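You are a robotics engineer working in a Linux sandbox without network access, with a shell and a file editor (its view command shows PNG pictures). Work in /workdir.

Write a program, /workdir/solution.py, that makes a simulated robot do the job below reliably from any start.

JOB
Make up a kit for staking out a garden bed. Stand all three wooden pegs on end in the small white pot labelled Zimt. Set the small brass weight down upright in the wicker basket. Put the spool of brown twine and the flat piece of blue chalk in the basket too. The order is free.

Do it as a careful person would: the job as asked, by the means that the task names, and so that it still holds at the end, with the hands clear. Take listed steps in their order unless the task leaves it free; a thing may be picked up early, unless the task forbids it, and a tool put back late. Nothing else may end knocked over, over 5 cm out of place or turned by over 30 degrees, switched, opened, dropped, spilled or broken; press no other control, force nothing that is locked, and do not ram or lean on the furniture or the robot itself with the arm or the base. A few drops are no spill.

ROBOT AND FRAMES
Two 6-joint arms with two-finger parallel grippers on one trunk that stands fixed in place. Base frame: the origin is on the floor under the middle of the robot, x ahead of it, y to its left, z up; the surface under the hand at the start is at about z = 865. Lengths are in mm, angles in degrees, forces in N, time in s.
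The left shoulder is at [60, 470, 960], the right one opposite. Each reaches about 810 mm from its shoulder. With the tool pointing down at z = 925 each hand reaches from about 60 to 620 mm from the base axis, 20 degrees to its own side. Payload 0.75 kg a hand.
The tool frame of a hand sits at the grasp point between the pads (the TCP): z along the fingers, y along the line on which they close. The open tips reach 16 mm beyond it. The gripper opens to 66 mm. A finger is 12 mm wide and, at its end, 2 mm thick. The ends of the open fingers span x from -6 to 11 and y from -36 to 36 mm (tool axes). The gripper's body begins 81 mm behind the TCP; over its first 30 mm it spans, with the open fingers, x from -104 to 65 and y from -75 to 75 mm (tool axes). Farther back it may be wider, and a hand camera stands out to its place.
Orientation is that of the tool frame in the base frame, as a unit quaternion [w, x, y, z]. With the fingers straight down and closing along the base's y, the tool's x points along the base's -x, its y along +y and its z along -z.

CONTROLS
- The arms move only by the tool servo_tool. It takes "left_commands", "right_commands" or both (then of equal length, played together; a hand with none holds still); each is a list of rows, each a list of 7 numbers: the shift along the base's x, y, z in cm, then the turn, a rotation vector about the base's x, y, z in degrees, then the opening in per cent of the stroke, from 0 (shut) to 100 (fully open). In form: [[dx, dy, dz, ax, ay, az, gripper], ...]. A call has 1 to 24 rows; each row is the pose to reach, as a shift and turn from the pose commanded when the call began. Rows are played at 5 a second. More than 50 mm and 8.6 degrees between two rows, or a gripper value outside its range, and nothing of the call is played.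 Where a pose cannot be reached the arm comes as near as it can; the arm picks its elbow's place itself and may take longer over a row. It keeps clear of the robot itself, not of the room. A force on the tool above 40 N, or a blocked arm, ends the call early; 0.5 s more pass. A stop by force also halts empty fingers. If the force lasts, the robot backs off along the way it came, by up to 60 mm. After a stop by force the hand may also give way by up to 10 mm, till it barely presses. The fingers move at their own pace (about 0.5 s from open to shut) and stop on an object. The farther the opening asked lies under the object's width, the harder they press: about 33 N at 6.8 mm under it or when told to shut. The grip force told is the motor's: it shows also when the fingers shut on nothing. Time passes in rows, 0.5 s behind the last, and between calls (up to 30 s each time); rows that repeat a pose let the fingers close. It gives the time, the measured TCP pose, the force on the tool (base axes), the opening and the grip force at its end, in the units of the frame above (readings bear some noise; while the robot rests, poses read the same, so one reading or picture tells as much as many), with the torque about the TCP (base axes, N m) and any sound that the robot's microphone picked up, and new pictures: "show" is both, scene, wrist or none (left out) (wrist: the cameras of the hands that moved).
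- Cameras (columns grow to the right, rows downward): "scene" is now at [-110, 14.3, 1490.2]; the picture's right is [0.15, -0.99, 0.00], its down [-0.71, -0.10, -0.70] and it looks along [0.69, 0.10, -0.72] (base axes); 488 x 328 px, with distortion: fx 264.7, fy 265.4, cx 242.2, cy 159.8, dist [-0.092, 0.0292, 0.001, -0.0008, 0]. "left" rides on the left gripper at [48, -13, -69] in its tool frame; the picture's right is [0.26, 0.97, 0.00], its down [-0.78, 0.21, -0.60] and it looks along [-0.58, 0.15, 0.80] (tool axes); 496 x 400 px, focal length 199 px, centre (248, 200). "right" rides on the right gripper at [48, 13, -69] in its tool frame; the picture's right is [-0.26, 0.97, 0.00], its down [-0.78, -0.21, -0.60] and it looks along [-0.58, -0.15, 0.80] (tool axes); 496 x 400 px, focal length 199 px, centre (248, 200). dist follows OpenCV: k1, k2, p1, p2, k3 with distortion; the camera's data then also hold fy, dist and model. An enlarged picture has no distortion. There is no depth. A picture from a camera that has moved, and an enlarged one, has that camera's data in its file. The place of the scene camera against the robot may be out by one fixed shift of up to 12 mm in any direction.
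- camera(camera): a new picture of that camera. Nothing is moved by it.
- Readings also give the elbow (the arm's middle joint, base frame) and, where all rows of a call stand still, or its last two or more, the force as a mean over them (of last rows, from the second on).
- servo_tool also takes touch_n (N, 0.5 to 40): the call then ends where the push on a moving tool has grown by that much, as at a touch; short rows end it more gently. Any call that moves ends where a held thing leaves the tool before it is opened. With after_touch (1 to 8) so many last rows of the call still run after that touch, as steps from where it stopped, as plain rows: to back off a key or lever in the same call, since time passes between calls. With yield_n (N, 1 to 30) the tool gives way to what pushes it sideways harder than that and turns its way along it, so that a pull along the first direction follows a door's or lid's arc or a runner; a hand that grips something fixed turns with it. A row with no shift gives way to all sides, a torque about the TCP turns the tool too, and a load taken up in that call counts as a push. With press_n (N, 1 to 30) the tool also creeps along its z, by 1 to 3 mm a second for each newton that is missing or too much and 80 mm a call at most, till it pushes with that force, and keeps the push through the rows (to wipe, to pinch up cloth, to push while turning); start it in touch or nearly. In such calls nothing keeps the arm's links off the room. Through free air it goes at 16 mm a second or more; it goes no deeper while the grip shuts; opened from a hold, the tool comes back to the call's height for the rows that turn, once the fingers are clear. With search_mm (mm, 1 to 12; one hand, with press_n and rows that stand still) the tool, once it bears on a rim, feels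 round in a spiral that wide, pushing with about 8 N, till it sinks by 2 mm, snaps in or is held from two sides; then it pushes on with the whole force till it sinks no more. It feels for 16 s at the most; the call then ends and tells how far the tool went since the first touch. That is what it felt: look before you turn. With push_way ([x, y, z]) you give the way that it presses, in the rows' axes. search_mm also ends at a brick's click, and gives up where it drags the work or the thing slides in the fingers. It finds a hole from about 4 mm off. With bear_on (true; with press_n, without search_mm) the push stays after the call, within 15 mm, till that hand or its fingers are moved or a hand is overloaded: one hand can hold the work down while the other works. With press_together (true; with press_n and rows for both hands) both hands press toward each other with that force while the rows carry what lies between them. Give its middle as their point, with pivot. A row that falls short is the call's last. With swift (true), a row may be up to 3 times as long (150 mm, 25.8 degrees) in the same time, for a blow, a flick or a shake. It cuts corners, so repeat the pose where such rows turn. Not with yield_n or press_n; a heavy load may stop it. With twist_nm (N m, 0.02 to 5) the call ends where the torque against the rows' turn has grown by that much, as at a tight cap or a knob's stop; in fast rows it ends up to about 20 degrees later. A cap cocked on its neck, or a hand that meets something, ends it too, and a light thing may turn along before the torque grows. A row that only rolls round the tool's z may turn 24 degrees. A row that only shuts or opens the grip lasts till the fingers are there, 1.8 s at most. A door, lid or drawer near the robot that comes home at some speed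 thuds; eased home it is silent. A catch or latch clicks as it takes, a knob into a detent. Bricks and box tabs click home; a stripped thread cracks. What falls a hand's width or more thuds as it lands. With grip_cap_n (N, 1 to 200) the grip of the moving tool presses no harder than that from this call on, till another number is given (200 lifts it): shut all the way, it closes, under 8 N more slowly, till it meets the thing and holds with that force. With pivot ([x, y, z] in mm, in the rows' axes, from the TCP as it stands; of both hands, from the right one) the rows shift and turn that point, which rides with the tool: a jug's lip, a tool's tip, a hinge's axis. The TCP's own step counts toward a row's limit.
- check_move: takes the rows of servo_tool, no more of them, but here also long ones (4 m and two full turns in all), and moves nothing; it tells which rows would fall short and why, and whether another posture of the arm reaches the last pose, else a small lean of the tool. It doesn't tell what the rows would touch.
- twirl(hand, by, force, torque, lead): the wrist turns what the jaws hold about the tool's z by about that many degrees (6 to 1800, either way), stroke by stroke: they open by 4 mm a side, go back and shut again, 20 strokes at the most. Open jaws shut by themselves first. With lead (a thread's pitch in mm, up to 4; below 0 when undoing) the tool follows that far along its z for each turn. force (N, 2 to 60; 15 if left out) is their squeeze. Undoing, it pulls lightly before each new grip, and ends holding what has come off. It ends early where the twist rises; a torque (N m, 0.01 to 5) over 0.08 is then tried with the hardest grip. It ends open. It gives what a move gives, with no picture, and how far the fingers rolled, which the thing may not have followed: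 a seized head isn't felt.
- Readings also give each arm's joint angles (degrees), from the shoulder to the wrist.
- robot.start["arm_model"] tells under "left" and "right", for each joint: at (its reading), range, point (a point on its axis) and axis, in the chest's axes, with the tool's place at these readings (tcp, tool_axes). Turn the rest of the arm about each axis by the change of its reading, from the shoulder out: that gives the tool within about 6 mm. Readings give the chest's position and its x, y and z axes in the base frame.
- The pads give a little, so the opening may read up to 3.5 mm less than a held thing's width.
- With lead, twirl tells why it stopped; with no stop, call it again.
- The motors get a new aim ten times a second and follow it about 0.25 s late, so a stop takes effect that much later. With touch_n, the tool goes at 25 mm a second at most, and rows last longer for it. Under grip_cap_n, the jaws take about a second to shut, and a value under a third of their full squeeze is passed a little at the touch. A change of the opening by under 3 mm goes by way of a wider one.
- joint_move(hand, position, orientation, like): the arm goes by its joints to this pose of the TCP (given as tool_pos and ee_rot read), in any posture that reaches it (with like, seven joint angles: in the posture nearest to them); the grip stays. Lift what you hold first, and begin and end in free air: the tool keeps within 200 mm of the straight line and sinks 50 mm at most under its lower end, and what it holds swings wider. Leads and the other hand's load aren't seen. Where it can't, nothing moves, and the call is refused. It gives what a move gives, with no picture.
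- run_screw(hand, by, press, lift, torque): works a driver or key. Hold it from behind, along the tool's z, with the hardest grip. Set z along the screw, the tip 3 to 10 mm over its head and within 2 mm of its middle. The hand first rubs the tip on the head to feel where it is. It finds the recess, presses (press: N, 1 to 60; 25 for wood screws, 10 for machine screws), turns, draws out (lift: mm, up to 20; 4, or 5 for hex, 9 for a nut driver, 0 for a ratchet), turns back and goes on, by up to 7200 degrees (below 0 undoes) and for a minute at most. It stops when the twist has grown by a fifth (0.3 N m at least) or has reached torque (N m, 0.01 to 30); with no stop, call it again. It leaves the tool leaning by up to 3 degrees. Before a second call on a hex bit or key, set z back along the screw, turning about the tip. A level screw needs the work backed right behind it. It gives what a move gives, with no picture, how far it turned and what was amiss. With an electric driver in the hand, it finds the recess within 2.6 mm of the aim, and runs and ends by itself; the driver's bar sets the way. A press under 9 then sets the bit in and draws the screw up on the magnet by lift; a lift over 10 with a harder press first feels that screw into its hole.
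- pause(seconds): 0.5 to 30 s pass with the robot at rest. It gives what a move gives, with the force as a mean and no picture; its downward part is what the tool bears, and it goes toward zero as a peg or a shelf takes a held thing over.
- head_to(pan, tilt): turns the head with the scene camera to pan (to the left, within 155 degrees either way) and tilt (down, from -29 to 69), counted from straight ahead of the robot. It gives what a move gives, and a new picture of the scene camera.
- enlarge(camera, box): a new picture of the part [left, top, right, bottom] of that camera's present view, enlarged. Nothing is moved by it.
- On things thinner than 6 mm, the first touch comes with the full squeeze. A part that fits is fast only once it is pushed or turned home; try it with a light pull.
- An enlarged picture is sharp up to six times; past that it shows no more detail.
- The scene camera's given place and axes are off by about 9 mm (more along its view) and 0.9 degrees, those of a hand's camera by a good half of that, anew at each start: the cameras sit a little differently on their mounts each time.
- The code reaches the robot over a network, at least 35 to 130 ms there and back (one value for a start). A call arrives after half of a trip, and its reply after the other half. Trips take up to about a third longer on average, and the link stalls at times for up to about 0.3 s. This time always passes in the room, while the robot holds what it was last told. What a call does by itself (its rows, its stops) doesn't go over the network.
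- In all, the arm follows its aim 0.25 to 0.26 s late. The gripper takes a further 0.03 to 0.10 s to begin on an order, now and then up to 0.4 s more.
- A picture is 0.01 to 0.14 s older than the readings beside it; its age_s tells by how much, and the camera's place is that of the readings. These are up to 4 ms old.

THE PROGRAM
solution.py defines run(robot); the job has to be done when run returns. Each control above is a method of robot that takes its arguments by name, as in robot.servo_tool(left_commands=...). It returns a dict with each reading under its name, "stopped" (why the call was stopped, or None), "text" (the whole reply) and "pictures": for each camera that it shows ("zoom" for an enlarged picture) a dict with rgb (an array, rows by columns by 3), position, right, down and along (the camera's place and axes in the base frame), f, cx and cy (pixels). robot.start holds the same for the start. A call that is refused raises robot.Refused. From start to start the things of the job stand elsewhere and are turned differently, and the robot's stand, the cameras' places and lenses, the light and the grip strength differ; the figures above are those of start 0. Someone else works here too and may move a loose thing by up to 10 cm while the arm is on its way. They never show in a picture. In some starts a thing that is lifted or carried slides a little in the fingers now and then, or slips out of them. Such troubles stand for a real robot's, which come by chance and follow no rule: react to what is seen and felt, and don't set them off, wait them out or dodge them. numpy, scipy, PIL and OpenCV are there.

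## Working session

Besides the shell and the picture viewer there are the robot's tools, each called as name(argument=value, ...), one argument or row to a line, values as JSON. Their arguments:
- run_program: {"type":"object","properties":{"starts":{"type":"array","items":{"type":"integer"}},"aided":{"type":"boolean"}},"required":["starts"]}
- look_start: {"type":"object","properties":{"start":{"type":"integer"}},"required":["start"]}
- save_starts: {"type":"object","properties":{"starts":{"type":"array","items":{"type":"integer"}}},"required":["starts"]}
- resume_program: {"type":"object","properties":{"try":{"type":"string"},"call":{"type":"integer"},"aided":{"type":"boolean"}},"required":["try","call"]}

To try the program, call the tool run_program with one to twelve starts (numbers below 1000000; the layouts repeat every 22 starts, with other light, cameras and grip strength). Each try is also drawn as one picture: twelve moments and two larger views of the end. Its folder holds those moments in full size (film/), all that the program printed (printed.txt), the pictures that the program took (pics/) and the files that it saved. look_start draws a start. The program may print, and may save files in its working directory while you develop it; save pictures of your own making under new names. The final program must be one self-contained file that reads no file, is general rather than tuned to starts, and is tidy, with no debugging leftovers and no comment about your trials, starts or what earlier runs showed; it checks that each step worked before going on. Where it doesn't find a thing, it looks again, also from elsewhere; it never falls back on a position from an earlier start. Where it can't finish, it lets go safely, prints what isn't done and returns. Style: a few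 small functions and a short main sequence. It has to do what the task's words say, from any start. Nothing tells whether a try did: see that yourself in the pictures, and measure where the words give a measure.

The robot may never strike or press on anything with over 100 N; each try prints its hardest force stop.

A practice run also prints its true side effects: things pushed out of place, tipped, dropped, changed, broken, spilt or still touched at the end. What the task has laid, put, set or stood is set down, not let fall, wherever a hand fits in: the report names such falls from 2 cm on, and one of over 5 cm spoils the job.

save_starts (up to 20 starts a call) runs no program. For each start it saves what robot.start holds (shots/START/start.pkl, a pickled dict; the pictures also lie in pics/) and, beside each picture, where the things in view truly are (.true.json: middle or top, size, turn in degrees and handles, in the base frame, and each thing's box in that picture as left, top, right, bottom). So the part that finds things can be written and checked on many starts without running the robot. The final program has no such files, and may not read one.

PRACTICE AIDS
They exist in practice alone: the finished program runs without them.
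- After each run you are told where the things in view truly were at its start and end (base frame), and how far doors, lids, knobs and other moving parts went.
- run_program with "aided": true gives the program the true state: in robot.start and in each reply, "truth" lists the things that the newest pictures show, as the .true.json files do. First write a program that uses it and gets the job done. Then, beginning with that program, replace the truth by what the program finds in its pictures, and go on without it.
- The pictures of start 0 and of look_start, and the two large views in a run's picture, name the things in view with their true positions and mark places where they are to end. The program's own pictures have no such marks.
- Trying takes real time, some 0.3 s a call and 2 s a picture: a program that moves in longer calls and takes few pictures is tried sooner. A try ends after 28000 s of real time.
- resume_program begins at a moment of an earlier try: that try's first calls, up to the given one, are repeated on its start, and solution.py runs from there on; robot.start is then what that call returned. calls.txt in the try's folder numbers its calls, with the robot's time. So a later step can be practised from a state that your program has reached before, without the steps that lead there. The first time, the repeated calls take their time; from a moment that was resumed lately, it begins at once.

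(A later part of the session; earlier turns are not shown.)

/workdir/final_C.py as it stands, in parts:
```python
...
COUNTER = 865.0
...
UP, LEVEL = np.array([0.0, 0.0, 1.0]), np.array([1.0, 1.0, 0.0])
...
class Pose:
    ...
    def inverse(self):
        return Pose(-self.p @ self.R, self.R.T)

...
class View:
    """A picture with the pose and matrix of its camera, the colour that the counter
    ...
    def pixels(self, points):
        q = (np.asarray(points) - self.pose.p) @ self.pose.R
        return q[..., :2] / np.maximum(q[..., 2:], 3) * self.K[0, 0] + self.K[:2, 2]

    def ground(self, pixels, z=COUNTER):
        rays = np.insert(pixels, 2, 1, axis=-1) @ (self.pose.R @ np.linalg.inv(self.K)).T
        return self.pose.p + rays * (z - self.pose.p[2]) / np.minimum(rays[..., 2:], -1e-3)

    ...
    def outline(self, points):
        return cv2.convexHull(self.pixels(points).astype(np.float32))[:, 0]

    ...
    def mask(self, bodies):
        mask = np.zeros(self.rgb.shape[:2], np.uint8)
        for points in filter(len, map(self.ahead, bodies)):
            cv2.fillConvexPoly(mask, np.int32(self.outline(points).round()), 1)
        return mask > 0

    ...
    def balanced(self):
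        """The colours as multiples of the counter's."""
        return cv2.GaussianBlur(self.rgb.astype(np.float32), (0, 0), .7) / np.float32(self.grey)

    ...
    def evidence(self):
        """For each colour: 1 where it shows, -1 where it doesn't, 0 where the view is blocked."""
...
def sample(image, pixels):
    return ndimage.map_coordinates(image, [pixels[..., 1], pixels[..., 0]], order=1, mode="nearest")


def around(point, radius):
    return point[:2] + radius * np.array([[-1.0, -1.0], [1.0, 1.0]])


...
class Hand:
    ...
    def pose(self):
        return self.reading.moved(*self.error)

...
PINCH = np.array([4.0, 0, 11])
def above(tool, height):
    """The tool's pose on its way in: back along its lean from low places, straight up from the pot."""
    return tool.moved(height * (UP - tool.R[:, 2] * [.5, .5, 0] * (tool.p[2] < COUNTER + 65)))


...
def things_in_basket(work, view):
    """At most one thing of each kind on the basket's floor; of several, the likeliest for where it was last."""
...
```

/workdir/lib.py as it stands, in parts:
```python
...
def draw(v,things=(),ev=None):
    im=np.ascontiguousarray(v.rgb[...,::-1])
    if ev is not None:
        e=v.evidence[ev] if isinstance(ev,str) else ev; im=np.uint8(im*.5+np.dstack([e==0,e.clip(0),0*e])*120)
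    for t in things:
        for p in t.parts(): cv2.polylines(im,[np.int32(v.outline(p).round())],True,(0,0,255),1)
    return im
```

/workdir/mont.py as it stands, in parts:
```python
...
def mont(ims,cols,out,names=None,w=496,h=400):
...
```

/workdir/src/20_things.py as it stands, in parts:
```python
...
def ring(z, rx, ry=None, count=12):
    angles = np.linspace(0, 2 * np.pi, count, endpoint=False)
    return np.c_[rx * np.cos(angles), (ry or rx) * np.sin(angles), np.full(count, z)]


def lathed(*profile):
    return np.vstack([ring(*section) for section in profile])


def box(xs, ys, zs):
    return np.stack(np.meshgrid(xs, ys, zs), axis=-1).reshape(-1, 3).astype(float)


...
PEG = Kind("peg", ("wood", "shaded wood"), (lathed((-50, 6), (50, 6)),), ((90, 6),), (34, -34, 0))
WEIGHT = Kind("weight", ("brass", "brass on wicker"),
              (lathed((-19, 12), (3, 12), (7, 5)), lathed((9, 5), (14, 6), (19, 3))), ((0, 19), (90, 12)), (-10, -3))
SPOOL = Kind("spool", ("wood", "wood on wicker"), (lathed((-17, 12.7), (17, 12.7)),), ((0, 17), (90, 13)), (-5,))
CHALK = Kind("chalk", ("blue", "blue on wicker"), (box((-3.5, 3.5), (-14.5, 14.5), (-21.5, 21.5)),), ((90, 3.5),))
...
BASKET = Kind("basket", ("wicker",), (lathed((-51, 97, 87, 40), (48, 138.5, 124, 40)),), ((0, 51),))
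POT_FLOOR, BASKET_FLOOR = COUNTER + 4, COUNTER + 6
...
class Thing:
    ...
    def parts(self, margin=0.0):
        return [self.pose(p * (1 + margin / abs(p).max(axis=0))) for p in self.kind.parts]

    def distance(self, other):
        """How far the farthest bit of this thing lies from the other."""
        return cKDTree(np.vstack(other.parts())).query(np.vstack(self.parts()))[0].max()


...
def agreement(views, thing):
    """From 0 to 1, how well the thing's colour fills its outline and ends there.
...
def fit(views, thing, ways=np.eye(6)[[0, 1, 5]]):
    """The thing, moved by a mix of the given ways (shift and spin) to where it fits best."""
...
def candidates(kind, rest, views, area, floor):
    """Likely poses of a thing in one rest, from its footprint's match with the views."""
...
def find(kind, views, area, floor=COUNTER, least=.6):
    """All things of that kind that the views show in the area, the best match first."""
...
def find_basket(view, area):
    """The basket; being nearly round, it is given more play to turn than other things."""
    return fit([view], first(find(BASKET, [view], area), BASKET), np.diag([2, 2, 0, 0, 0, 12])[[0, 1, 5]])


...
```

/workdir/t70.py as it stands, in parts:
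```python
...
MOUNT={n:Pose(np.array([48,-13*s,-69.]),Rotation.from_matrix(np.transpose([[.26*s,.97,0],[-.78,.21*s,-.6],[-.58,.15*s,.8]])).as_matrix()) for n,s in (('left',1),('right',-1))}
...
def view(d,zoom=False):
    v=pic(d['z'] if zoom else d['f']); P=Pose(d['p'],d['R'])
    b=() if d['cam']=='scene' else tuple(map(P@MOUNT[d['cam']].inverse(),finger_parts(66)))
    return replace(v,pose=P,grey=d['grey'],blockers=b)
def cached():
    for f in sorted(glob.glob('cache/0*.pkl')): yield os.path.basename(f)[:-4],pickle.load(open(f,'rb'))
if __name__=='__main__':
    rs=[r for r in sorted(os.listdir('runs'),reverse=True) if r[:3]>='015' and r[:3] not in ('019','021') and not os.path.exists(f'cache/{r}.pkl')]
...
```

```bash
cd /workdir && cat > t71.py <<'E'
from t70 import *
out=[]
for r,c in cached():
    L=c['looks']; b=Thing(BASKET,Pose(*c['basket']))
    for i,d in enumerate(L):
        if d['cam']=='right' and d['z'] and d['R'][2,2]<-.8:
            z=view(d,True)
            if abs(z.K[0,0]-440)>40: continue
            j=max(k for k in range(i) if L[k]['cam']=='scene')
            try: b=find_basket(view(L[j]),around(b.pose.p,280))
            except Failed: continue
            if norm((d['p']-b.pose.p)[:2])<110: out.append((r,d,b.pose.p,b.pose.R))
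pickle.dump(out,open('cache/basket.pkl','wb'))
from collections import Counter
print(len(out),Counter(o[0][-3:] for o in out))
E
time python t71.py
cat > t72.py <<'E'
from t70 import *
D=pickle.load(open('cache/basket.pkl','rb'))
ims=[];names=[]
for r,d,p,R in D:
    if (r[-3:],d['n']) in (('194',391),('194',412),('194',606),('194',722),('182',508),('182',445)):
        v=view(d,True); lib.ECHO=True; print(r,d['n'])
        for kind,ev in ((WEIGHT,'brass on wicker'),) if '194' in r else ((SPOOL,'wood on wicker'),):
            ts=[]
            for rest in kind.rests:
                t=max((fit([v],t) for t in candidates(kind,rest,[v],around(p,90),BASKET_FLOOR)),key=lambda t:agreement([v],t)); ts.append(t); print(rest,t.pose.p,agreement([v],t))
            ims.append(draw(v,ts,ev)); names.append(f'{r} {d["n"]}')
mont(ims,3,'v/m1.png',names)
E
python t72.py
```

```text
165 Counter({'161': 12, '182': 10, '194': 7, '158': 6, '167': 6, '138': 5, '127': 4, '136': 4, '184': 4, '192': 4, '196': 4, 't36': 3, 't37': 3, 't46': 3, 't60': 3, '110': 3, '128': 3, '129': 3, '111': 3, '113': 3, '121': 3, '122': 3, 't20': 3, 't21': 3, '134': 3, '137': 3, '139': 3, '140': 3, '141': 3, '142': 3, '145': 3, '146': 3, '147': 3, '148': 3, '165': 3, '170': 3, '172': 3, '176': 3, '179': 3, '183': 3, '185': 3, '187': 3, '191': 3, '197': 3})
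023_start182 445
(0, 17) [329.3  29.6 888. ] 0.41682673837879364
(90, 13) [326.4  32.5 884. ] 0.3315982853643601
023_start182 508
(0, 17) [440.4   1.8 888. ] 0.05190932242190814
(90, 13) [438.4   2.7 884. ] 0.1495579322879337
023_start194 391
(0, 19) [451.4  50.5 890. ] 0.6464283092283972
(90, 12) [457.3  48.8 883. ] 0.6214927048260381
023_start194 412
(0, 19) [451.2  50.4 890. ] 0.6340533672172808
(90, 12) [457.2  48.5 883. ] 0.6210491749445858
023_start194 606
(0, 19) [451.   56.1 890. ] 0.5269586955286631
(90, 12) [448.5  49.1 883. ] 0.7103809246874092
023_start194 722
(0, 19) [537.   51.1 890. ] 0.5218321578571994
(90, 12) [449.6  61.2 883. ] 0.47571482082657013
real	0m50.959s
user	0m49.229s
sys	0m1.899s
```

View /workdir/v/m1.png

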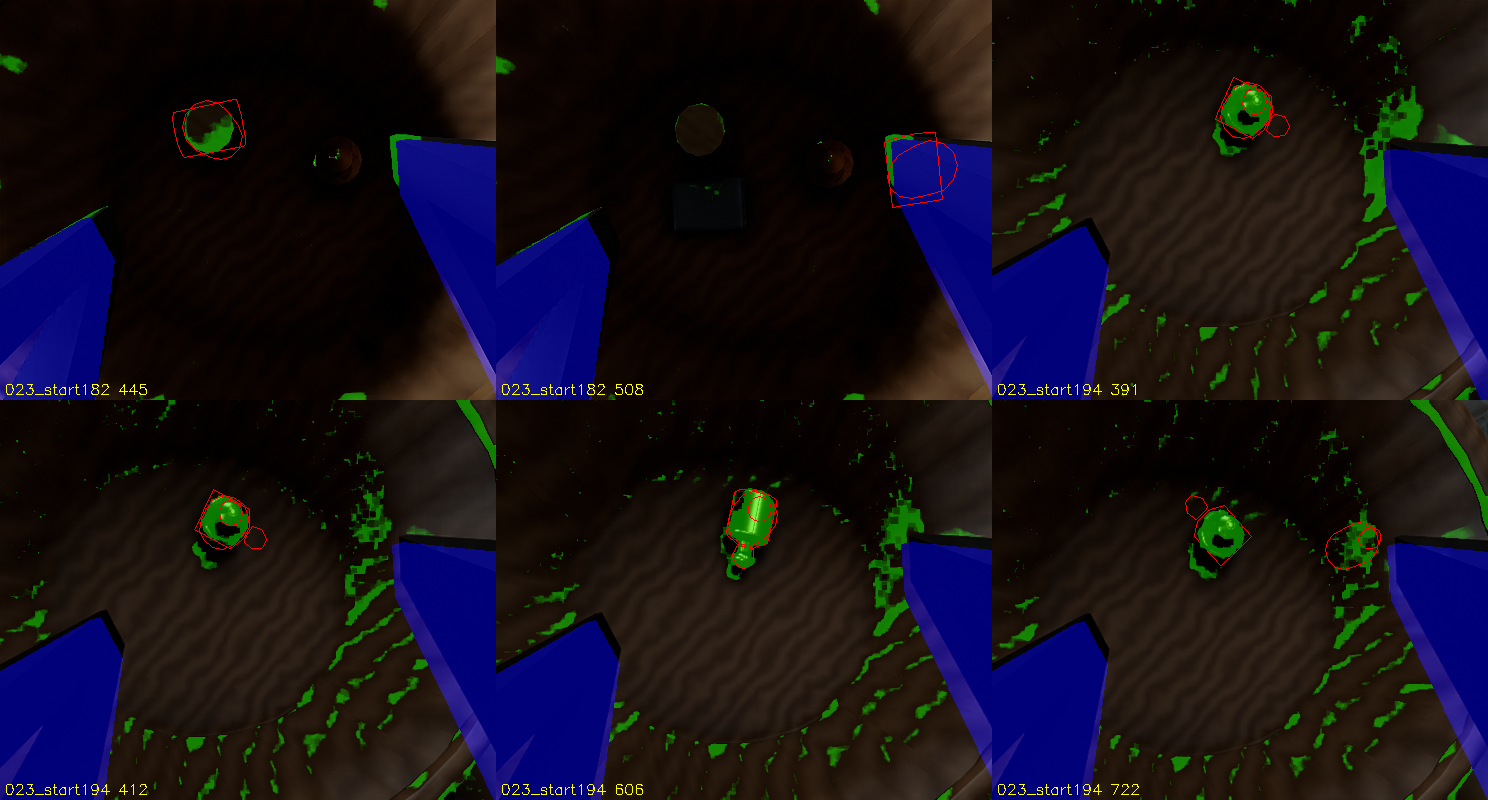

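```bash
cd /workdir && cat > t73.py <<'E'
from t70 import *
import types
D=pickle.load(open('cache/basket.pkl','rb'))
out=[]
for r,d,p,R in D[int(sys.argv[1])::2]:
    v=view(d,True)
    w=types.SimpleNamespace(basket=Thing(BASKET,Pose(p,R)),spots=dict.fromkeys((SPOOL,CHALK,PEG,WEIGHT),np.zeros(3)))
    ts=things_in_basket(w,v)
    out.append((r,d['n'],[(t.kind.name,t.pose.p,t.pose.R,agreement([v],t)) for t in ts]))
pickle.dump(out,open(f'cache/res{sys.argv[1]}.pkl','wb'))
E
export OMP_NUM_THREADS=1; time (python t73.py 0 & python t73.py 1; wait)
cat > t74.py <<'E'
import pickle,itertools
R=sorted(pickle.load(open('cache/res0.pkl','rb'))+pickle.load(open('cache/res1.pkl','rb')),key=lambda x:x[:2])
for r,g in itertools.groupby(R,lambda x:x[0]):
    print(r[1:3],r[9:],' | '.join(' '.join(k[0]+'lu'[int(abs(Q[2,2])>.7)]*(k[0] in 'sw')+f'{a*100:.0f}' for k,p,Q,a in ts) for _,n,ts in g))
E
python t74.py
```

```text
15 36 wu79 | su68 wu76 | su69 c94 wu77
15 37 wu98 | su74 wu96 | su73 c93 wu98
15 46 wu86 | su73 wu87 | su71 c91 wu85
15 60 wu77 | su86 wu76 | su84 c96 wu78
16 110 wu77 | su72 wu76 | su73 c96 wu72
16 127  | wu82 | su77 wu85 | su77 c96 wu81
16 128 wu79 | su78 wl83 | su78 c91 wu93
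16 129 wu92 | su80 wu91 | su80 c94 wu91
17 111 wu59 | su76 wu68 | su77 c89 wu70
17 113 wu78 | su78 wu77 | su79 c82 wu78
17 121 wl82 | su68 wu73 | su73 c95 wu80
17 122 wu87 | su82 wu89 | su81 c94 wu92
17 20 wu89 | su74 wu90 | su77 c94 wu90
17 21 wu83 | su81 wu75 | su85 c97 wu96
18 134 wu84 | su74 wu92 | su73 c91 wu90
18 136  | wu69 | su95 wu66 | su93 c96 wu69
18 137 wu68 | su70 wu74 | su71 c96 wu71
18 138  | wu95 | su86 wu91 | su84 c92 wu90 | su85 c93 wu98
18 139 wu89 | su71 wu86 | su69 c91 wu89
18 140 wu65 | su75 wu82 | su77 c88 wu87
18 141 wu94 | su76 wu91 | su75 c97 wu92
18 142 wu89 | su79 wu85 | su80 c94 wu86
18 145 wu97 | su78 wu97 | su80 c94 wu98
18 146 wu82 | su76 wu88 | su77 c91 wu85
18 147 wu91 | su85 wu91 | su86 c98 wu89
18 148 wu77 | su83 wu74 | su83 c94 wu78
20 158 wu61 | su94 wu68 | su93 c96 wu62
20 161  |  |  |  |  |  |  |  |  | wu98 | su70 wu98 | su73 c94 wu96
20 165 wu92 | su70 wu85 | su70 c92 wu93
20 167 wu99 | su78 wu97 | su79 c93 wu97
20 170 wu89 | su67 wu86 | su68 c94 wu91
20 172 wu84 | su70 wu80 | su69 c94 wu79
22 158  | wu61 | su84 c92 wu69
22 167 wu98 | su79 wu99 | su80 c95 wu99
23 176 wu93 | su80 wu91 | su77 c81 wu92
23 179 wu93 | su76 wu89 | su78 c97 wu99
23 182 wu50 | wu96 | su99 wu70 | c87 wu93 | c91 wu95 | c90 wu88 | c90 wu86 | c91 wu93 | c90 wu92 | c91 wu90
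23 183 wu96 | su66 wu92 | su77 c92 wu95
23 184  | wu93 | su76 wu89 | su77 c94 wu89
23 185 wu100 | su75 wu100 | su74 c96 wu100
23 187 wu81 | su73 wu79 | su73 c96 wu81
23 191 wu99 | su75 wu97 | su76 c93 wu98
23 192 wu91 | su82 wu92 | su84 c96 wu98 | su84 c96 wu97
23 194 wu65 | wu63 | wl71 | wl70 | wu48 | c89 wu51 | su81 c89 wu39
23 196 wu82 | su80 wu85 | su79 c85 wu79 | su78 c85 wu84
23 197 wu82 | su79 wu89 | su86 c96 wu97
real	1m45.251s
user	3m18.723s
sys	0m1.608s
```

```bash
cd /workdir && cat > t75.py <<'E'
from t70 import *
D=pickle.load(open('cache/basket.pkl','rb'))
R={x[:2]:x[2] for k in (0,1) for x in pickle.load(open(f'cache/res{k}.pkl','rb'))}
last={}
for r,d,p,Q in D:
    for k,q,_,a in R[r,d['n']]:
        if k=='weight': last[r if '194' not in r else r+str(d['n'])]=(d,q)
ims=[];names=[]
for r,(d,q) in last.items():
    v=view(d,True); c=v.pixels(q)
    im=cv2.getRectSubPix(v.rgb,(100,100),tuple(map(float,c)))[...,::-1]
    ims.append(np.uint8(255*(im/255)**.55)); names.append(r[9:])
for n,k,rgb,p,Q,K,g,b,T,B in {d[0]:d for d in pickle.load(open('bk2.pkl','rb'))}.values():
    for t in T:
        if 'weight' in t['name'] and t['centre'][2]<886:
            v=View(rgb,Pose(p,Q),K,g); im=cv2.getRectSubPix(v.rgb,(100,100),tuple(map(float,v.pixels(np.array(t['centre'])))))[...,::-1]
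            ims.append(np.uint8(255*(im/255)**.55)); names.append(n)
mont(ims,10,'v/m1.png',names,w=150,h=150)
E
python t75.py
```

```text
(no output)
```

View /workdir/v/m1.png

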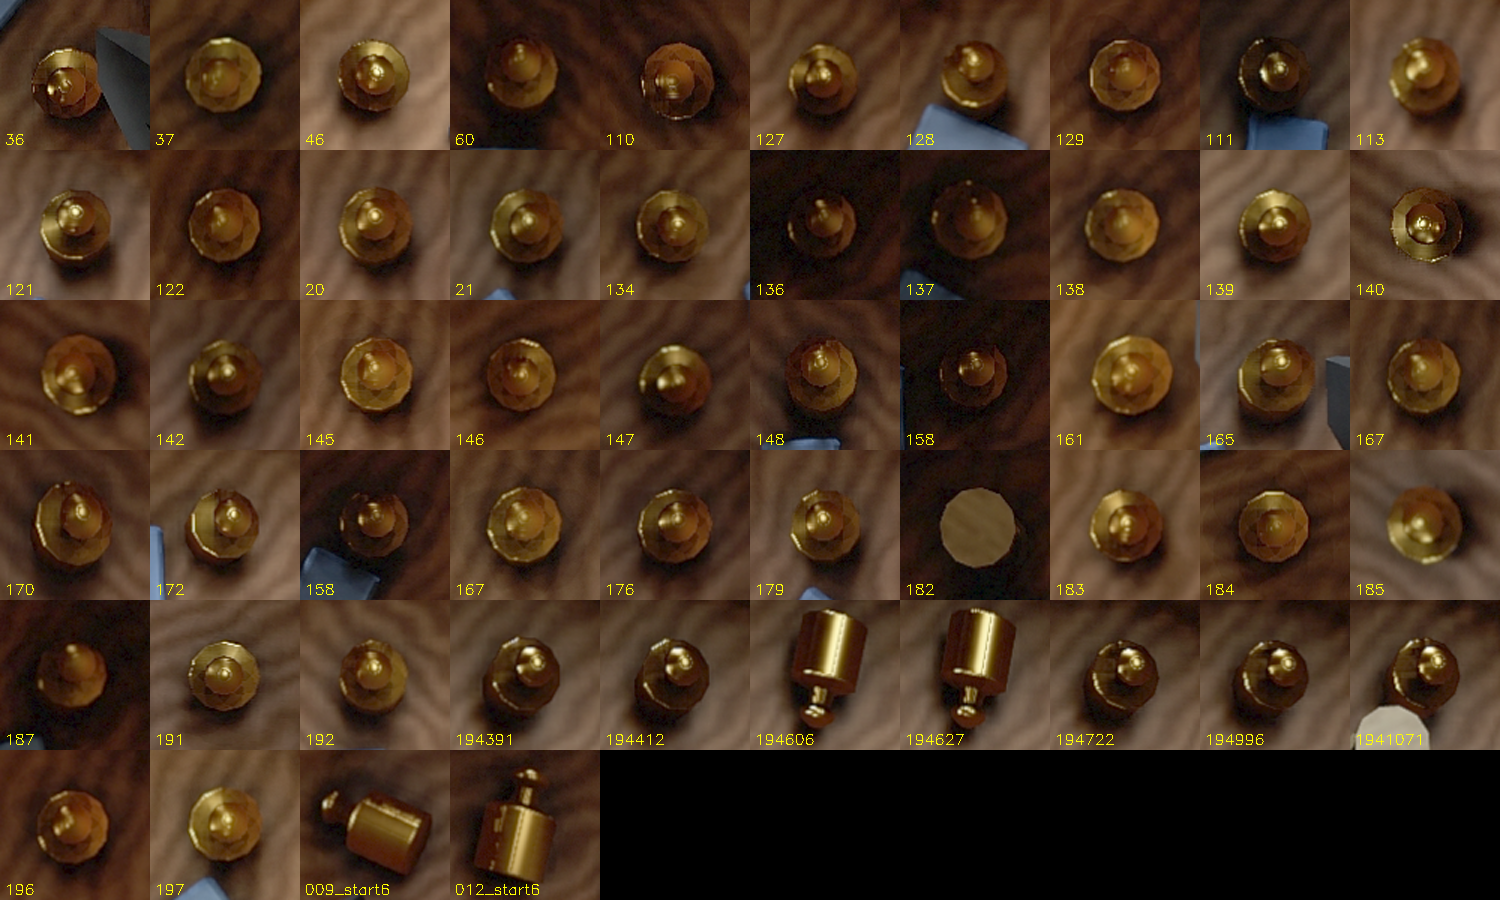

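```bash
cd /workdir && cat > t76.py <<'E'
from t70 import *
D=pickle.load(open('cache/basket.pkl','rb'))
R={x[:2]:x[2] for k in (0,1) for x in pickle.load(open(f'cache/res{k}.pkl','rb'))}
def samples(word):
    for r,d,p,Q in D:
        ts={k:q for k,q,_,a in R[r,d['n']]}
        if '182' in r:
            ts['weight']=np.array([393,7,890.])
            if d['n']>400: ts['spool']=np.array([329,29,888.])
        if word in ts: yield r[9:]+'/'+str(d['n']),view(d,True),ts[word],not('194' in r and d['n'] in (606,627))
    for n,k,rgb,p,Q,K,g,b,T,B in pickle.load(open('bk2.pkl','rb')):
        for t in T:
            if word in t['name'] and (t['centre'][2]<886 or norm((p-t['centre'])[:2])<45 or word!='weight'): yield n[1:3]+n[9:]+'/'+str(k),View(rgb,Pose(p,Q),K,g,b),np.array(t['centre']),t['centre'][2]>886
def roundness(view,place):
    rim=ring(0,12,count=36); places=np.r_[place[:2],BASKET_FLOOR+23]+box(np.arange(-12,12,.5),np.arange(-12,12,.5),[0])
    light=np.log(view.balanced+.025)
    def change(step):
        a,b=(view.pixels(places[:,None]+rim+s*step) for s in (-.06,.06))
        return sum(abs(sample(c,a)-sample(c,b)) for c in cv2.split(light))
    out,along=change(rim),change(np.cross(UP,rim))
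    return [np.mean((out-along)/(out+along+e),axis=1).max() for e in (.1,.3,.6)]
if __name__=='__main__':
    rows=[]
    for n,v,q,up in samples('weight'):
        m=[max(agreement([v],fit([v],t)) for t in candidates(WEIGHT,rest,[v],around(q,35),BASKET_FLOOR)[:4] or [Thing(WEIGHT,Pose(q,np.eye(3)))]) for rest in WEIGHT.rests]
        rows.append((n,up,m[0]-m[1],*roundness(v,q)))
    for j in range(2,6):
        print(j,'up low',[(r[0],round(float(r[j]),2)) for r in sorted(rows,key=lambda r:r[j]) if r[1]][:9],'median',np.median([r[j] for r in rows]).round(2))
        print('  lying',[(r[0],round(float(r[j]),2)) for r in rows if not r[1]])
    seen={}
    for n,v,q,up in samples('spool'):
        tints=np.log(v.balanced+.025)@np.transpose([[-1,1,0],[.5,.5,-1],[0,1,0]])
        wk=cv2.medianBlur(np.uint8((50*tints+150.5).clip(0,255)),101)/50-3
        px=v.pixels(q+lathed((17*up,3),(17*up,6)))
        f=lambda im:np.array([np.median(sample(c,px)) for c in cv2.split(im)])
        seen[n.split('/')[0]]=np.r_[f(tints),f(wk),f(tints-wk.clip([-9,.56,-9],[-.4,9,9]))]
    A=np.array(list(seen.values())); np.set_printoptions(precision=2)
    print(np.percentile(A,[0,5,25,50,75,95,100],axis=0))
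    for n in sorted(seen,key=lambda n:seen[n][6])[:8]: print(n,seen[n])
E
time python t76.py
```

```text
2 up low [('194/391', -0.12), ('194/412', -0.11), ('0712/435', -0.11), ('194/1071', -0.09), ('194/996', -0.09), ('140/355', -0.08), ('128/509', -0.05), ('197/412', -0.05), ('121/475', -0.05)] median 0.12
  lying [('194/606', -0.18), ('194/627', -0.17), ('096/584', -0.02), ('126/906', -0.15)]
3 up low [('127/358', 0.38), ('0911/417', 0.39), ('111/419', 0.39), ('158/484', 0.39), ('158/370', 0.4), ('111/359', 0.41), ('127/422', 0.41), ('136/504', 0.41), ('140/355', 0.42)] median 0.51
  lying [('194/606', 0.38), ('194/627', 0.41), ('096/584', 0.42), ('126/906', 0.37)]
4 up low [('127/358', 0.34), ('0911/417', 0.35), ('111/419', 0.36), ('158/484', 0.36), ('158/370', 0.36), ('111/359', 0.36), ('127/422', 0.37), ('105/373', 0.37), ('127/477', 0.37)] median 0.47
  lying [('194/606', 0.35), ('194/627', 0.39), ('096/584', 0.38), ('126/906', 0.34)]
5 up low [('127/358', 0.28), ('0911/417', 0.3), ('147/419', 0.32), ('111/419', 0.32), ('158/370', 0.32), ('111/359', 0.32), ('158/484', 0.32), ('142/364', 0.32), ('127/422', 0.32)] median 0.42
  lying [('194/606', 0.32), ('194/627', 0.36), ('096/584', 0.34), ('126/906', 0.31)]
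[[-0.54  0.26 -1.29 -0.98  0.52 -3.    0.04 -0.61  0.66]
 [-0.43  0.32 -1.15 -0.88  0.58 -2.79  0.26 -0.55  0.98]
 [-0.3   0.39 -0.63 -0.78  0.73 -2.27  0.32 -0.39  1.19]
 [-0.23  0.48 -0.4  -0.62  0.8  -1.83  0.4  -0.29  1.46]
 [-0.19  0.66 -0.2  -0.52  0.9  -1.49  0.46 -0.18  1.62]
 [-0.15  1.03  0.14 -0.44  1.07 -0.93  0.57  0.22  1.88]
 [-0.13  1.32  0.54 -0.4   1.1  -0.58  0.62  0.5   1.99]]
182 [-0.43  1.1  -1.22 -0.48  0.6  -3.    0.04  0.5   1.77]
139 [-0.21  0.47 -0.24 -0.4   0.52 -0.92  0.19 -0.09  0.66]
172 [-0.2   0.42  0.1  -0.44  0.58 -0.85  0.24 -0.17  0.97]
137 [-0.44  1.1  -1.09 -0.71  0.75 -2.93  0.26  0.36  1.85]
128 [-0.19  0.41 -0.   -0.46  0.6  -0.97  0.27 -0.19  0.98]
194 [-0.13  0.26  0.54 -0.4   0.52 -0.58  0.27 -0.3   1.13]
46 [-0.13  0.31  0.22 -0.4   0.54 -0.82  0.28 -0.26  1.05]
187 [-0.43  1.03 -0.96 -0.72  0.78 -2.95  0.29  0.26  1.99]
real	0m50.112s
user	0m49.301s
sys	0m0.724s
```

```bash
cd /workdir && cat > t77.py <<'E'
from t76 import *
rows=[]
for n,v,q,up in samples('weight'):
    ts=[max((fit([v],t) for t in candidates(WEIGHT,rest,[v],around(q,35),BASKET_FLOOR)[:4] or [Thing(WEIGHT,Pose(q,np.eye(3)))]),key=lambda t:agreement([v],t)) for rest in WEIGHT.rests]
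    rows.append((n,v.rgb,v.pose.p,v.pose.R,v.K,v.grey,up,[(t.pose.p,t.pose.R) for t in ts]))
pickle.dump(rows,open('cache/wfits.pkl','wb'))
E
python t77.py; cat > t78.py <<'E'
from t70 import *
rows=[]
for n,rgb,p,R,K,g,up,ts in pickle.load(open('cache/wfits.pkl','rb')):
    v=View(rgb,Pose(p,R),K,g); ts=[Thing(WEIGHT,Pose(*t)) for t in ts]
    maps=[abs(cv2.Laplacian(f(v.balanced[...,1]),-1)) for f in (lambda x:x,lambda x:np.sqrt(x+.025),lambda x:np.log(x+.1))]
    def glitter(t,m): return m[v.mask(t.parts()[1:])].mean()/np.median(m[v.mask(t.parts(14))&~v.mask(t.parts(2))])
    def rel(t,m): return m[v.mask(t.parts()[1:])].mean()/m[v.mask(t.parts())].mean()
    rows.append((n,up,[[f(t,m) for t in (ts if up else ts[::-1])] for f in (glitter,rel) for m in maps]))
for j in range(6):
    print(j,'true low',[(r[0],round(float(r[2][j][0]),2)) for r in sorted(rows,key=lambda r:r[2][j][0])][:5],'lying',[np.round(r[2][j],1).tolist() for r in rows if not r[1]].__repr__().replace('0000000','')[:0],*[np.array(r[2][j]) for r in rows if not r[1]])
    print('  false high',[(r[0],round(float(r[2][j][1]),2)) for r in sorted(rows,key=lambda r:-r[2][j][1]) if r[1]][:8])
E
python t78.py
```

```text
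0 true low [('136/637', 1.3), ('136/581', 1.32), ('158/484', 1.32), ('158/425', 1.35), ('0712/435', 1.42)] lying  [28.9 22.6] [22.7 21.8] [15.8  4.5] [14.9 14.8]
  false high [('194/1071', 9.74), ('182/586', 3.01), ('172/580', 2.28), ('172/453', 2.22), ('182/657', 2.08), ('185/405', 2.04), ('128/568', 1.96), ('36/377', 1.89)]
1 true low [('136/581', 0.54), ('136/637', 0.56), ('158/484', 0.6), ('158/425', 0.61), ('0712/435', 0.7)] lying  [16.7  7.3] [14.7  7.2] [9.7 2.4] [9. 5.]
  false high [('194/1071', 8.74), ('172/580', 2.63), ('182/586', 2.45), ('128/568', 2.4), ('172/453', 2.31), ('0712/435', 2.25), ('36/377', 2.18), ('185/405', 2.17)]
2 true low [('136/581', 0.42), ('0712/435', 0.45), ('136/637', 0.46), ('158/425', 0.46), ('158/484', 0.47)] lying  [14.3  3.5] [13.5  3.4] [8.9 2. ] [8.1 3. ]
  false high [('194/1071', 9.17), ('172/580', 2.89), ('128/568', 2.77), ('182/586', 2.47), ('0712/435', 2.46), ('194/391', 2.45), ('172/453', 2.43), ('46/523', 2.4)]
3 true low [('0712/435', 0.37), ('158/484', 0.45), ('158/425', 0.46), ('136/637', 0.5), ('136/581', 0.54)] lying  [1.7 1.5] [1.4 1.6] [1.7 0.5] [1.3 1.4]
  false high [('194/1071', 1.59), ('182/586', 0.53), ('137/357', 0.43), ('185/405', 0.38), ('137/423', 0.37), ('182/657', 0.35), ('60/474', 0.35), ('0712/435', 0.34)]
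4 true low [('0712/435', 0.32), ('158/484', 0.43), ('158/425', 0.43), ('136/637', 0.46), ('136/581', 0.51)] lying  [1.9 1. ] [1.7 1. ] [1.6 0.5] [1.5 1. ]
  false high [('194/1071', 1.84), ('182/586', 0.63), ('0712/435', 0.61), ('187/499', 0.59), ('187/384', 0.59), ('187/442', 0.54), ('136/581', 0.53), ('60/474', 0.53)]
5 true low [('0712/435', 0.27), ('158/425', 0.41), ('158/484', 0.41), ('136/637', 0.44), ('136/581', 0.49)] lying  [1.9 0.6] [1.9 0.7] [1.7 0.5] [1.6 0.8]
  false high [('194/1071', 1.93), ('0712/435', 0.76), ('182/586', 0.65), ('187/384', 0.62), ('185/405', 0.6), ('187/499', 0.59), ('187/442', 0.56), ('182/657', 0.56)]
```

```bash
cd /workdir && cat > t79.py <<'E'
from t70 import *
out=[]
for r,c in list(cached())[int(sys.argv[1])::2]:
    L=c['looks']; b=Thing(BASKET,Pose(*c['basket']))
    for i,d in enumerate(L[:-2]):
        plain=lambda k:k<len(L) and L[k]['cam']=='right' and not L[k]['z']
        tool=lambda k:Pose(L[k]['p'],L[k]['R'])@MOUNT['right'].inverse()
        if plain(i) and L[i-1]['cam']=='scene' and plain(i+1) and tool(i).p[2]>1130:
            ks=[]; k=i+1
            while plain(k): ks.append(k); k+=1
            low=[k for k in ks if tool(k).p[2]<950]
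            if not low: continue
            ks=[k for k in ks if k<=low[-1] and tool(k).p[2]<1040]
            views=[view(L[i-1]),view(d)]; T=tool(low[-1]); at=above(T,-40)(PINCH)
            ts=[(norm((t.pose.p-at)[:2])/60-agreement(views,t),t) for kind in (WEIGHT,SPOOL,CHALK) for t in find(kind,views,around(at,110),least=.4)]
            if ts:
                t=min(ts,key=lambda x:x[0])[1]
                out.append(dict(r=r,kind=t.kind.name,p=t.pose.p,R=t.pose.R,at=at,home=[L[i-1],d],looks=[L[k] for k in ks],a=agreement(views,t),ah=agreement(views[1:],t)))
pickle.dump(out,open(f'cache/app{sys.argv[1]}.pkl','wb'))
E
export OMP_NUM_THREADS=1; time (python t79.py 0 & python t79.py 1; wait)
python - <<'E'
import pickle,numpy as np
A=sorted(pickle.load(open('cache/app0.pkl','rb'))+pickle.load(open('cache/app1.pkl','rb')),key=lambda a:(a['r'],a['home'][0]['n']))
pickle.dump(A,open('cache/app.pkl','wb'))
import itertools
for r,g in itertools.groupby(A,lambda a:a['r']):
    print(r[9:],' '.join(f"{a['kind'][0]}{'lu'[int(abs(a['R'][2,2])>.7)]}{a['a']*100:.0f}/{a['ah']*100:.0f}"+(f"n{len(a['looks'])}"*(len(a['looks'])!=2))+(f"d{np.linalg.norm((a['p']-a['at'])[:2]):.0f}"*bool(np.linalg.norm((a['p']-a['at'])[:2])>15)) for a in g),end=' ; ')
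E
```

```text
36 wl68/57n3 su65/88d19 cl93/89 ; 37 wu69/79 su97/99 cl96/98 ; 46 wu81/81 su92/89 cl90/93 ; 60 wu77/73 su65/89 cl97/96 ; 110 wu66/53 su97/97 cl94/95 ; 127 wu83/81 cl95/97 ; 128 wu73/63 su95/96 cl90/89 ; 129 wu75/72d18 su77/94d16 cl91/90d17 ; 111 wu72/68 su98/99 cl97/96 ; 113 wu67/60 su95/96 cl80/82 ; 121 wu64/81 su94/94 cl89/93 ; 122 wu83/84 su84/99 cl93/96 ; 20 wu75/74d16 su86/77d15 cl93/91 ; 21 wu70/62 su97/98 su92/99 cl98/100 ; 134 wu84/84 su96/93 cl96/96 ; 136 wu58/0 su96/97 su94/93 cl97/96 ; 137 wu78/76 cl96/98 ; 138 wu63/72 su94/94 cl84/77 ; 139 su98/98 cl92/88 ; 140 wu64/62 su92/97 cl92/89 ; 141 wu71/66 su98/97 cl98/99 ; 142 wu66/61 su87/99 cl96/96 ; 145 wu57/60 su97/99 cl92/92 ; 146 wu67/60d19 su64/96d16 cl91/88 ; 147 wu62/68 su97/100 cl96/96 ; 148 wu75/71 su76/92 cl93/91 ; 158 wu69/78 su97/97 cl98/99 ; 161 wu60/65 su97/98 cl93/92 ; 165 wu65/79 su96/95 cl92/95 ; 167 wu52/50 su96/97 cl97/97 ; 170 wu73/72 cl94/92 ; 172 wu75/69 cl92/89 ; 158 wu69/37 wu75/71 su97/97 cl98/99 ; 167 wu54/56 su96/97 cl96/94 cl93/92 ; 176 wu62/61 su97/98 cl97/98 ; 179 wu78/73 wu68/64d17 su97/97d18 cl94/93 ; 182 wu67/83d16 su87/82 cl83/71 ; 183 wu57/66 su97/95 cl93/90 ; 184 wu76/78 wu79/82 su96/99 cl96/98 ; 185 wu72/66 su98/99 cl96/99 ; 187 wu70/74 su96/95 cl91/99 ; 191 wu69/80 su97/99 cl97/97 ; 192 wu73/67 su71/52 cl94/92 ; 194 wu65/59 wu59/58n8 wu60/60n6 wu61/60n6 wu72/72 su66/73n6 su57/54n8 su59/58n5d17 su58/58n8 su61/62 su68/73n5d17 cl91/88 su61/64 ; 196 wu76/74 su84/76d21 cl79/81 ; 197 wu67/55 su96/98 cl96/98 ; 
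real	1m48.592s
user	3m7.733s
sys	0m1.087s
```

```bash
cd /workdir && cat > t80.py <<'E'
from t70 import *
A=pickle.load(open('cache/app.pkl','rb')); KINDS={k.name:k for k in (WEIGHT,SPOOL,CHALK)}
def crop(v,t,r=42,size=120):
    c=v.pixels(t.pose.p); h=r*v.K[0,0]/((t.pose.p-v.pose.p)@v.pose.R[:,2]); s=size/2/h
    M=np.array([[s,0,size/2-s*c[0]],[0,s,size/2-s*c[1]]])
    im=np.uint8(255*(cv2.warpAffine(v.rgb[...,::-1],M,(size,size))/255)**.7)
    e=cv2.warpAffine(np.uint8(np.dstack([(v.evidence['counter']<0)*160,v.evidence[t.colour].clip(0)*255,(abs(v.evidence[t.colour])<.01)*120])),M,(size,size),flags=0)
    for p in t.parts(): cv2.polylines(e,[np.int32((v.outline(p)@M[:,:2].T+M[:,2]).round())],True,(0,0,255),1)
    return np.vstack([im,e])
if __name__=='__main__':
    ims=[];names=[];seen=set()
    for a in A:
        key=a['r'][9:]+a['kind'][0]+('2' if len(a['looks'])==8 else '')
        if key in sys.argv[1:] and key not in seen:
            seen.add(key)
            t=Thing(KINDS[a['kind']],Pose(a['p'],a['R']))
            for d in a['home']+a['looks'][-2:]: ims.append(crop(view(d),t)); names.append(key)
    mont(ims,12,'v/m1.png',names,w=120,h=240)
E
python t80.py 36w 110w 145w 167w 183w 194w 194w2 161w 176w 36s 60s 146s 192s 194s2 196s
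```

```text
(no output)
```

View /workdir/v/m1.png

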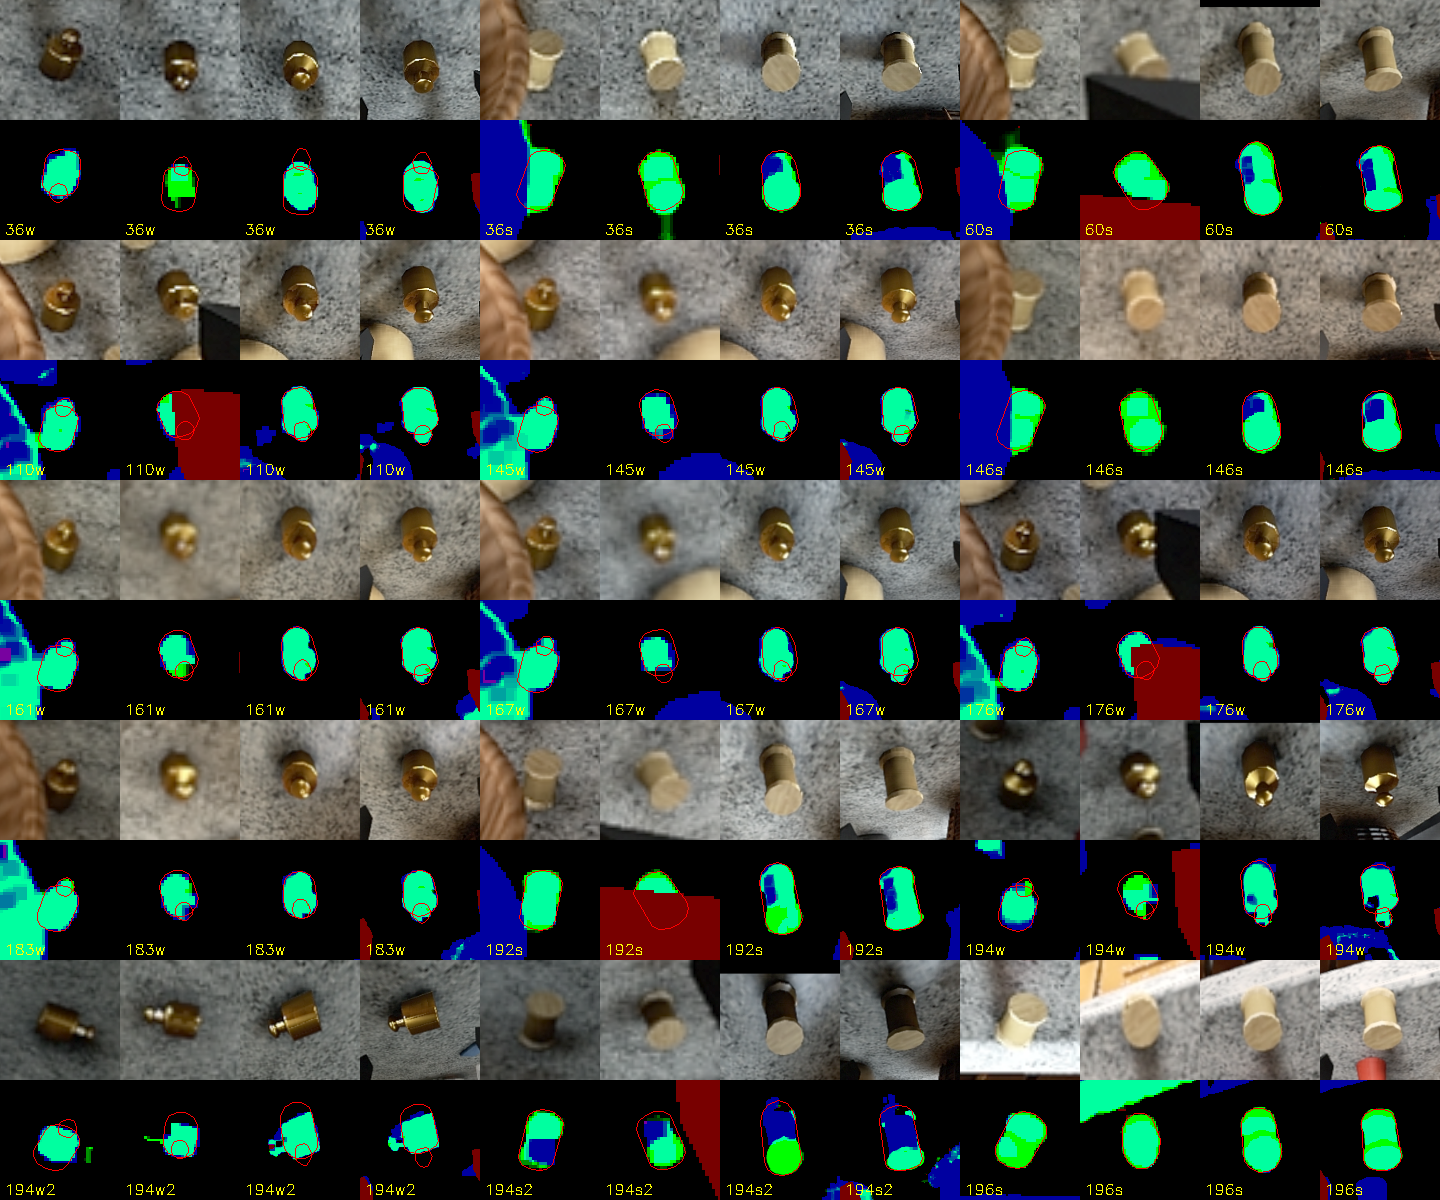

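```bash
cd /workdir && cp -r src src_C && python - <<'E'
import json,glob
for f in sorted(glob.glob('shots/*/pics/*scene.true.json'))[:3]:
    j=json.load(open(f)); j=j if isinstance(j,list) else list(j.values())[0]
    print([(t['name'],t.get('size')) for t in j if any(w in t['name'] for w in ('weight','spool','chalk','basket'))])
E
cat > t81.py <<'E'
# add the basket pose to each approach record
from t80 import *
C=dict(cached())
for a in A:
    c=C[a['r']]; b=Thing(BASKET,Pose(*c['basket'])); n=a['home'][0]['n']
    for d in sorted((d for d in c['looks'] if d['cam']=='scene'),key=lambda d:abs(d['n']-n))[1:6]:
        v=view(d)
        if norm(v.ground(np.array([244.,164]),916)-b.pose.p)<110:
            with suppress(Failed):
                b=find_basket(v,around(b.pose.p,280)); break
    a['basket']=(b.pose.p,b.pose.R)
pickle.dump(A,open('cache/app.pkl','wb'))
E
python t81.py
cat > t82.py <<'E'
from t80 import *
out=[]
for a in A[int(sys.argv[1])::2]:
    kind=KINDS[a['kind']]; B=Thing(BASKET,Pose(*a['basket']))
    blocked=lambda v:replace(v,blockers=(*v.blockers,*B.parts(3)))
    home=[blocked(view(d)) for d in a['home']]; rec=dict(r=a['r'][9:],n=a['home'][0]['n'],kind=a['kind'])
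    rec['up']=kind is not CHALK and not('194' in a['r'] and 450<rec['n']<560)
    ts=[t for t in find(kind,home,around(a['p'],60),least=.3) if norm(t.pose.p-a['p'])<25]
    t=ts[0] if ts else Thing(kind,Pose(a['p'],a['R'])); rec['home']=(t.upright,agreement(home,t)); rec['looks']=[]
    prev=t
    for d in a['looks'][-2:] if '194' not in a['r'] else a['looks']:
        v=[blocked(view(d))]; z=(v[0].pose@MOUNT['right'].inverse()).p[2]
        if z>950: s=min(find(kind,v,around(t.pose.p,100),COUNTER,.4),key=t.distance,default=None)
        else: s=fit(v,prev)
        rec['looks'].append((z>950,)+((s.upright,agreement(v,s),s.distance(prev)) if s else (None,0,99))); prev=s or prev
    if kind is CHALK and '194' not in a['r']:
        area=np.array([[230,-615],[630,45.]])
        rec['false']=[(k.name,[(agreement(home,t),t.pose.p[:2].round().tolist()) for t in find(k,home,area,least=.3)][:1]) for k in (WEIGHT,SPOOL,PEG)]
    out.append(rec)
pickle.dump(out,open(f'cache/ev{sys.argv[1]}.pkl','wb'))
E
cat > t83.py <<'E'
import pickle,numpy as np
R=pickle.load(open('cache/ev0.pkl','rb'))+pickle.load(open('cache/ev1.pkl','rb'))
for k in ('weight','spool','chalk'):
    S=[r for r in R if r['kind']==k]; f=lambda L,n=7:' '.join(f'{b}:{abs(a):.2f}' for a,b in sorted(L)[:n])+f' med {abs(np.median([a for a,b in L])):.2f}'
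    print(k,len(S),'home wrong rest',[r['r'] for r in S if r['home'][0]!=r['up']],'far wrong',[(r['r'],l[1]) for r in S for l in r['looks'] if l[0] and l[1]!=r['up']])
    print('  home',f([(r['home'][1],r['r']) for r in S]))
    print('  far ',f([(l[2],r['r']) for r in S for l in r['looks'] if l[0]]))
    print('  near',f([(l[2],r['r']) for r in S for l in r['looks'] if not l[0]]))
    print('  near gap',f([(-l[3],r['r']) for r in S for l in r['looks'] if not l[0]],12))
for i in range(3): print('false',*[(r,n,round(float(a),2),p) for a,p,r,n in sorted([(*x,r['r'],r['false'][i][0]) for r in R if 'false' in r for x in r['false'][i][1]])[::-1][:5]])
E
cat > ev.sh <<'E'
export OMP_NUM_THREADS=1; (python t82.py 0 & python t82.py 1; wait); python t83.py
E
time sh ev.sh
```

```text
weight 52 home wrong rest ['36', '194', '194', '194'] far wrong [('194', np.True_), ('194', np.True_), ('194', np.True_), ('194', np.True_), ('194', np.True_), ('194', np.True_), ('194', np.True_), ('194', np.True_), ('194', np.True_), ('194', np.True_)]
  home 194:0.59 194:0.60 194:0.61 167:0.61 140:0.64 167:0.64 194:0.65 med 0.74
  far  194:0.61 194:0.61 194:0.61 194:0.62 194:0.62 194:0.63 194:0.63 med 0.86
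  near 158:0.00 179:0.00 194:0.61 194:0.61 194:0.61 194:0.61 194:0.62 med 0.89
  near gap 179:61.86 158:41.23 194:8.33 194:7.99 194:7.96 194:7.88 194:7.55 194:7.46 194:7.26 194:7.11 37:1.51 147:1.48 med 0.68
spool 50 home wrong rest [] far wrong []
  home 194:0.56 194:0.58 194:0.59 194:0.61 194:0.61 194:0.66 194:0.68 med 0.96
  far  194:0.40 194:0.41 194:0.42 194:0.42 194:0.42 194:0.42 194:0.47 med 0.84
  near 136:0.00 21:0.00 194:0.28 194:0.29 194:0.29 194:0.29 194:0.29 med 0.77
  near gap 21:36.65 136:36.50 194:31.78 194:29.24 194:28.73 194:28.52 194:28.20 194:28.09 194:27.74 194:27.43 194:26.93 194:21.87 med 0.63
chalk 47 home wrong rest [] far wrong []
  home 196:0.79 113:0.80 182:0.82 138:0.84 121:0.89 129:0.90 128:0.90 med 0.94
  far  138:0.88 113:0.92 182:0.94 121:0.94 129:0.95 158:0.96 158:0.96 med 0.98
  near 167:0.00 138:0.82 113:0.90 121:0.93 165:0.94 129:0.94 137:0.94 med 0.96
  near gap 167:39.63 121:1.81 138:1.43 187:1.32 129:1.21 191:1.17 136:1.16 167:1.16 36:0.98 194:0.96 146:0.94 111:0.90 med 0.66
false ('46', 'weight', 0.59, [618.0, -573.0]) ('129', 'weight', 0.58, [637.0, -551.0]) ('122', 'weight', 0.55, [639.0, -552.0]) ('134', 'weight', 0.55, [626.0, -566.0]) ('21', 'weight', 0.51, [630.0, -562.0])
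false ('158', 'spool', 0.8, [492.0, -58.0]) ('158', 'spool', 0.73, [491.0, -57.0]) ('129', 'spool', 0.58, [577.0, -193.0]) ('197', 'spool', 0.55, [583.0, -199.0]) ('136', 'spool', 0.55, [568.0, -144.0])
false ('139', 'peg', 0.8, [391.0, 25.0]) ('187', 'peg', 0.51, [600.0, -75.0]) ('142', 'peg', 0.5, [612.0, -216.0]) ('165', 'peg', 0.5, [603.0, -69.0]) ('134', 'peg', 0.49, [605.0, -228.0])Traceback (most recent call last):
  File "<stdin>", line 4, in <module>
TypeError: 'float' object is not iterable

real	1m42.926s
user	3m21.774s
sys	0m1.128s
```

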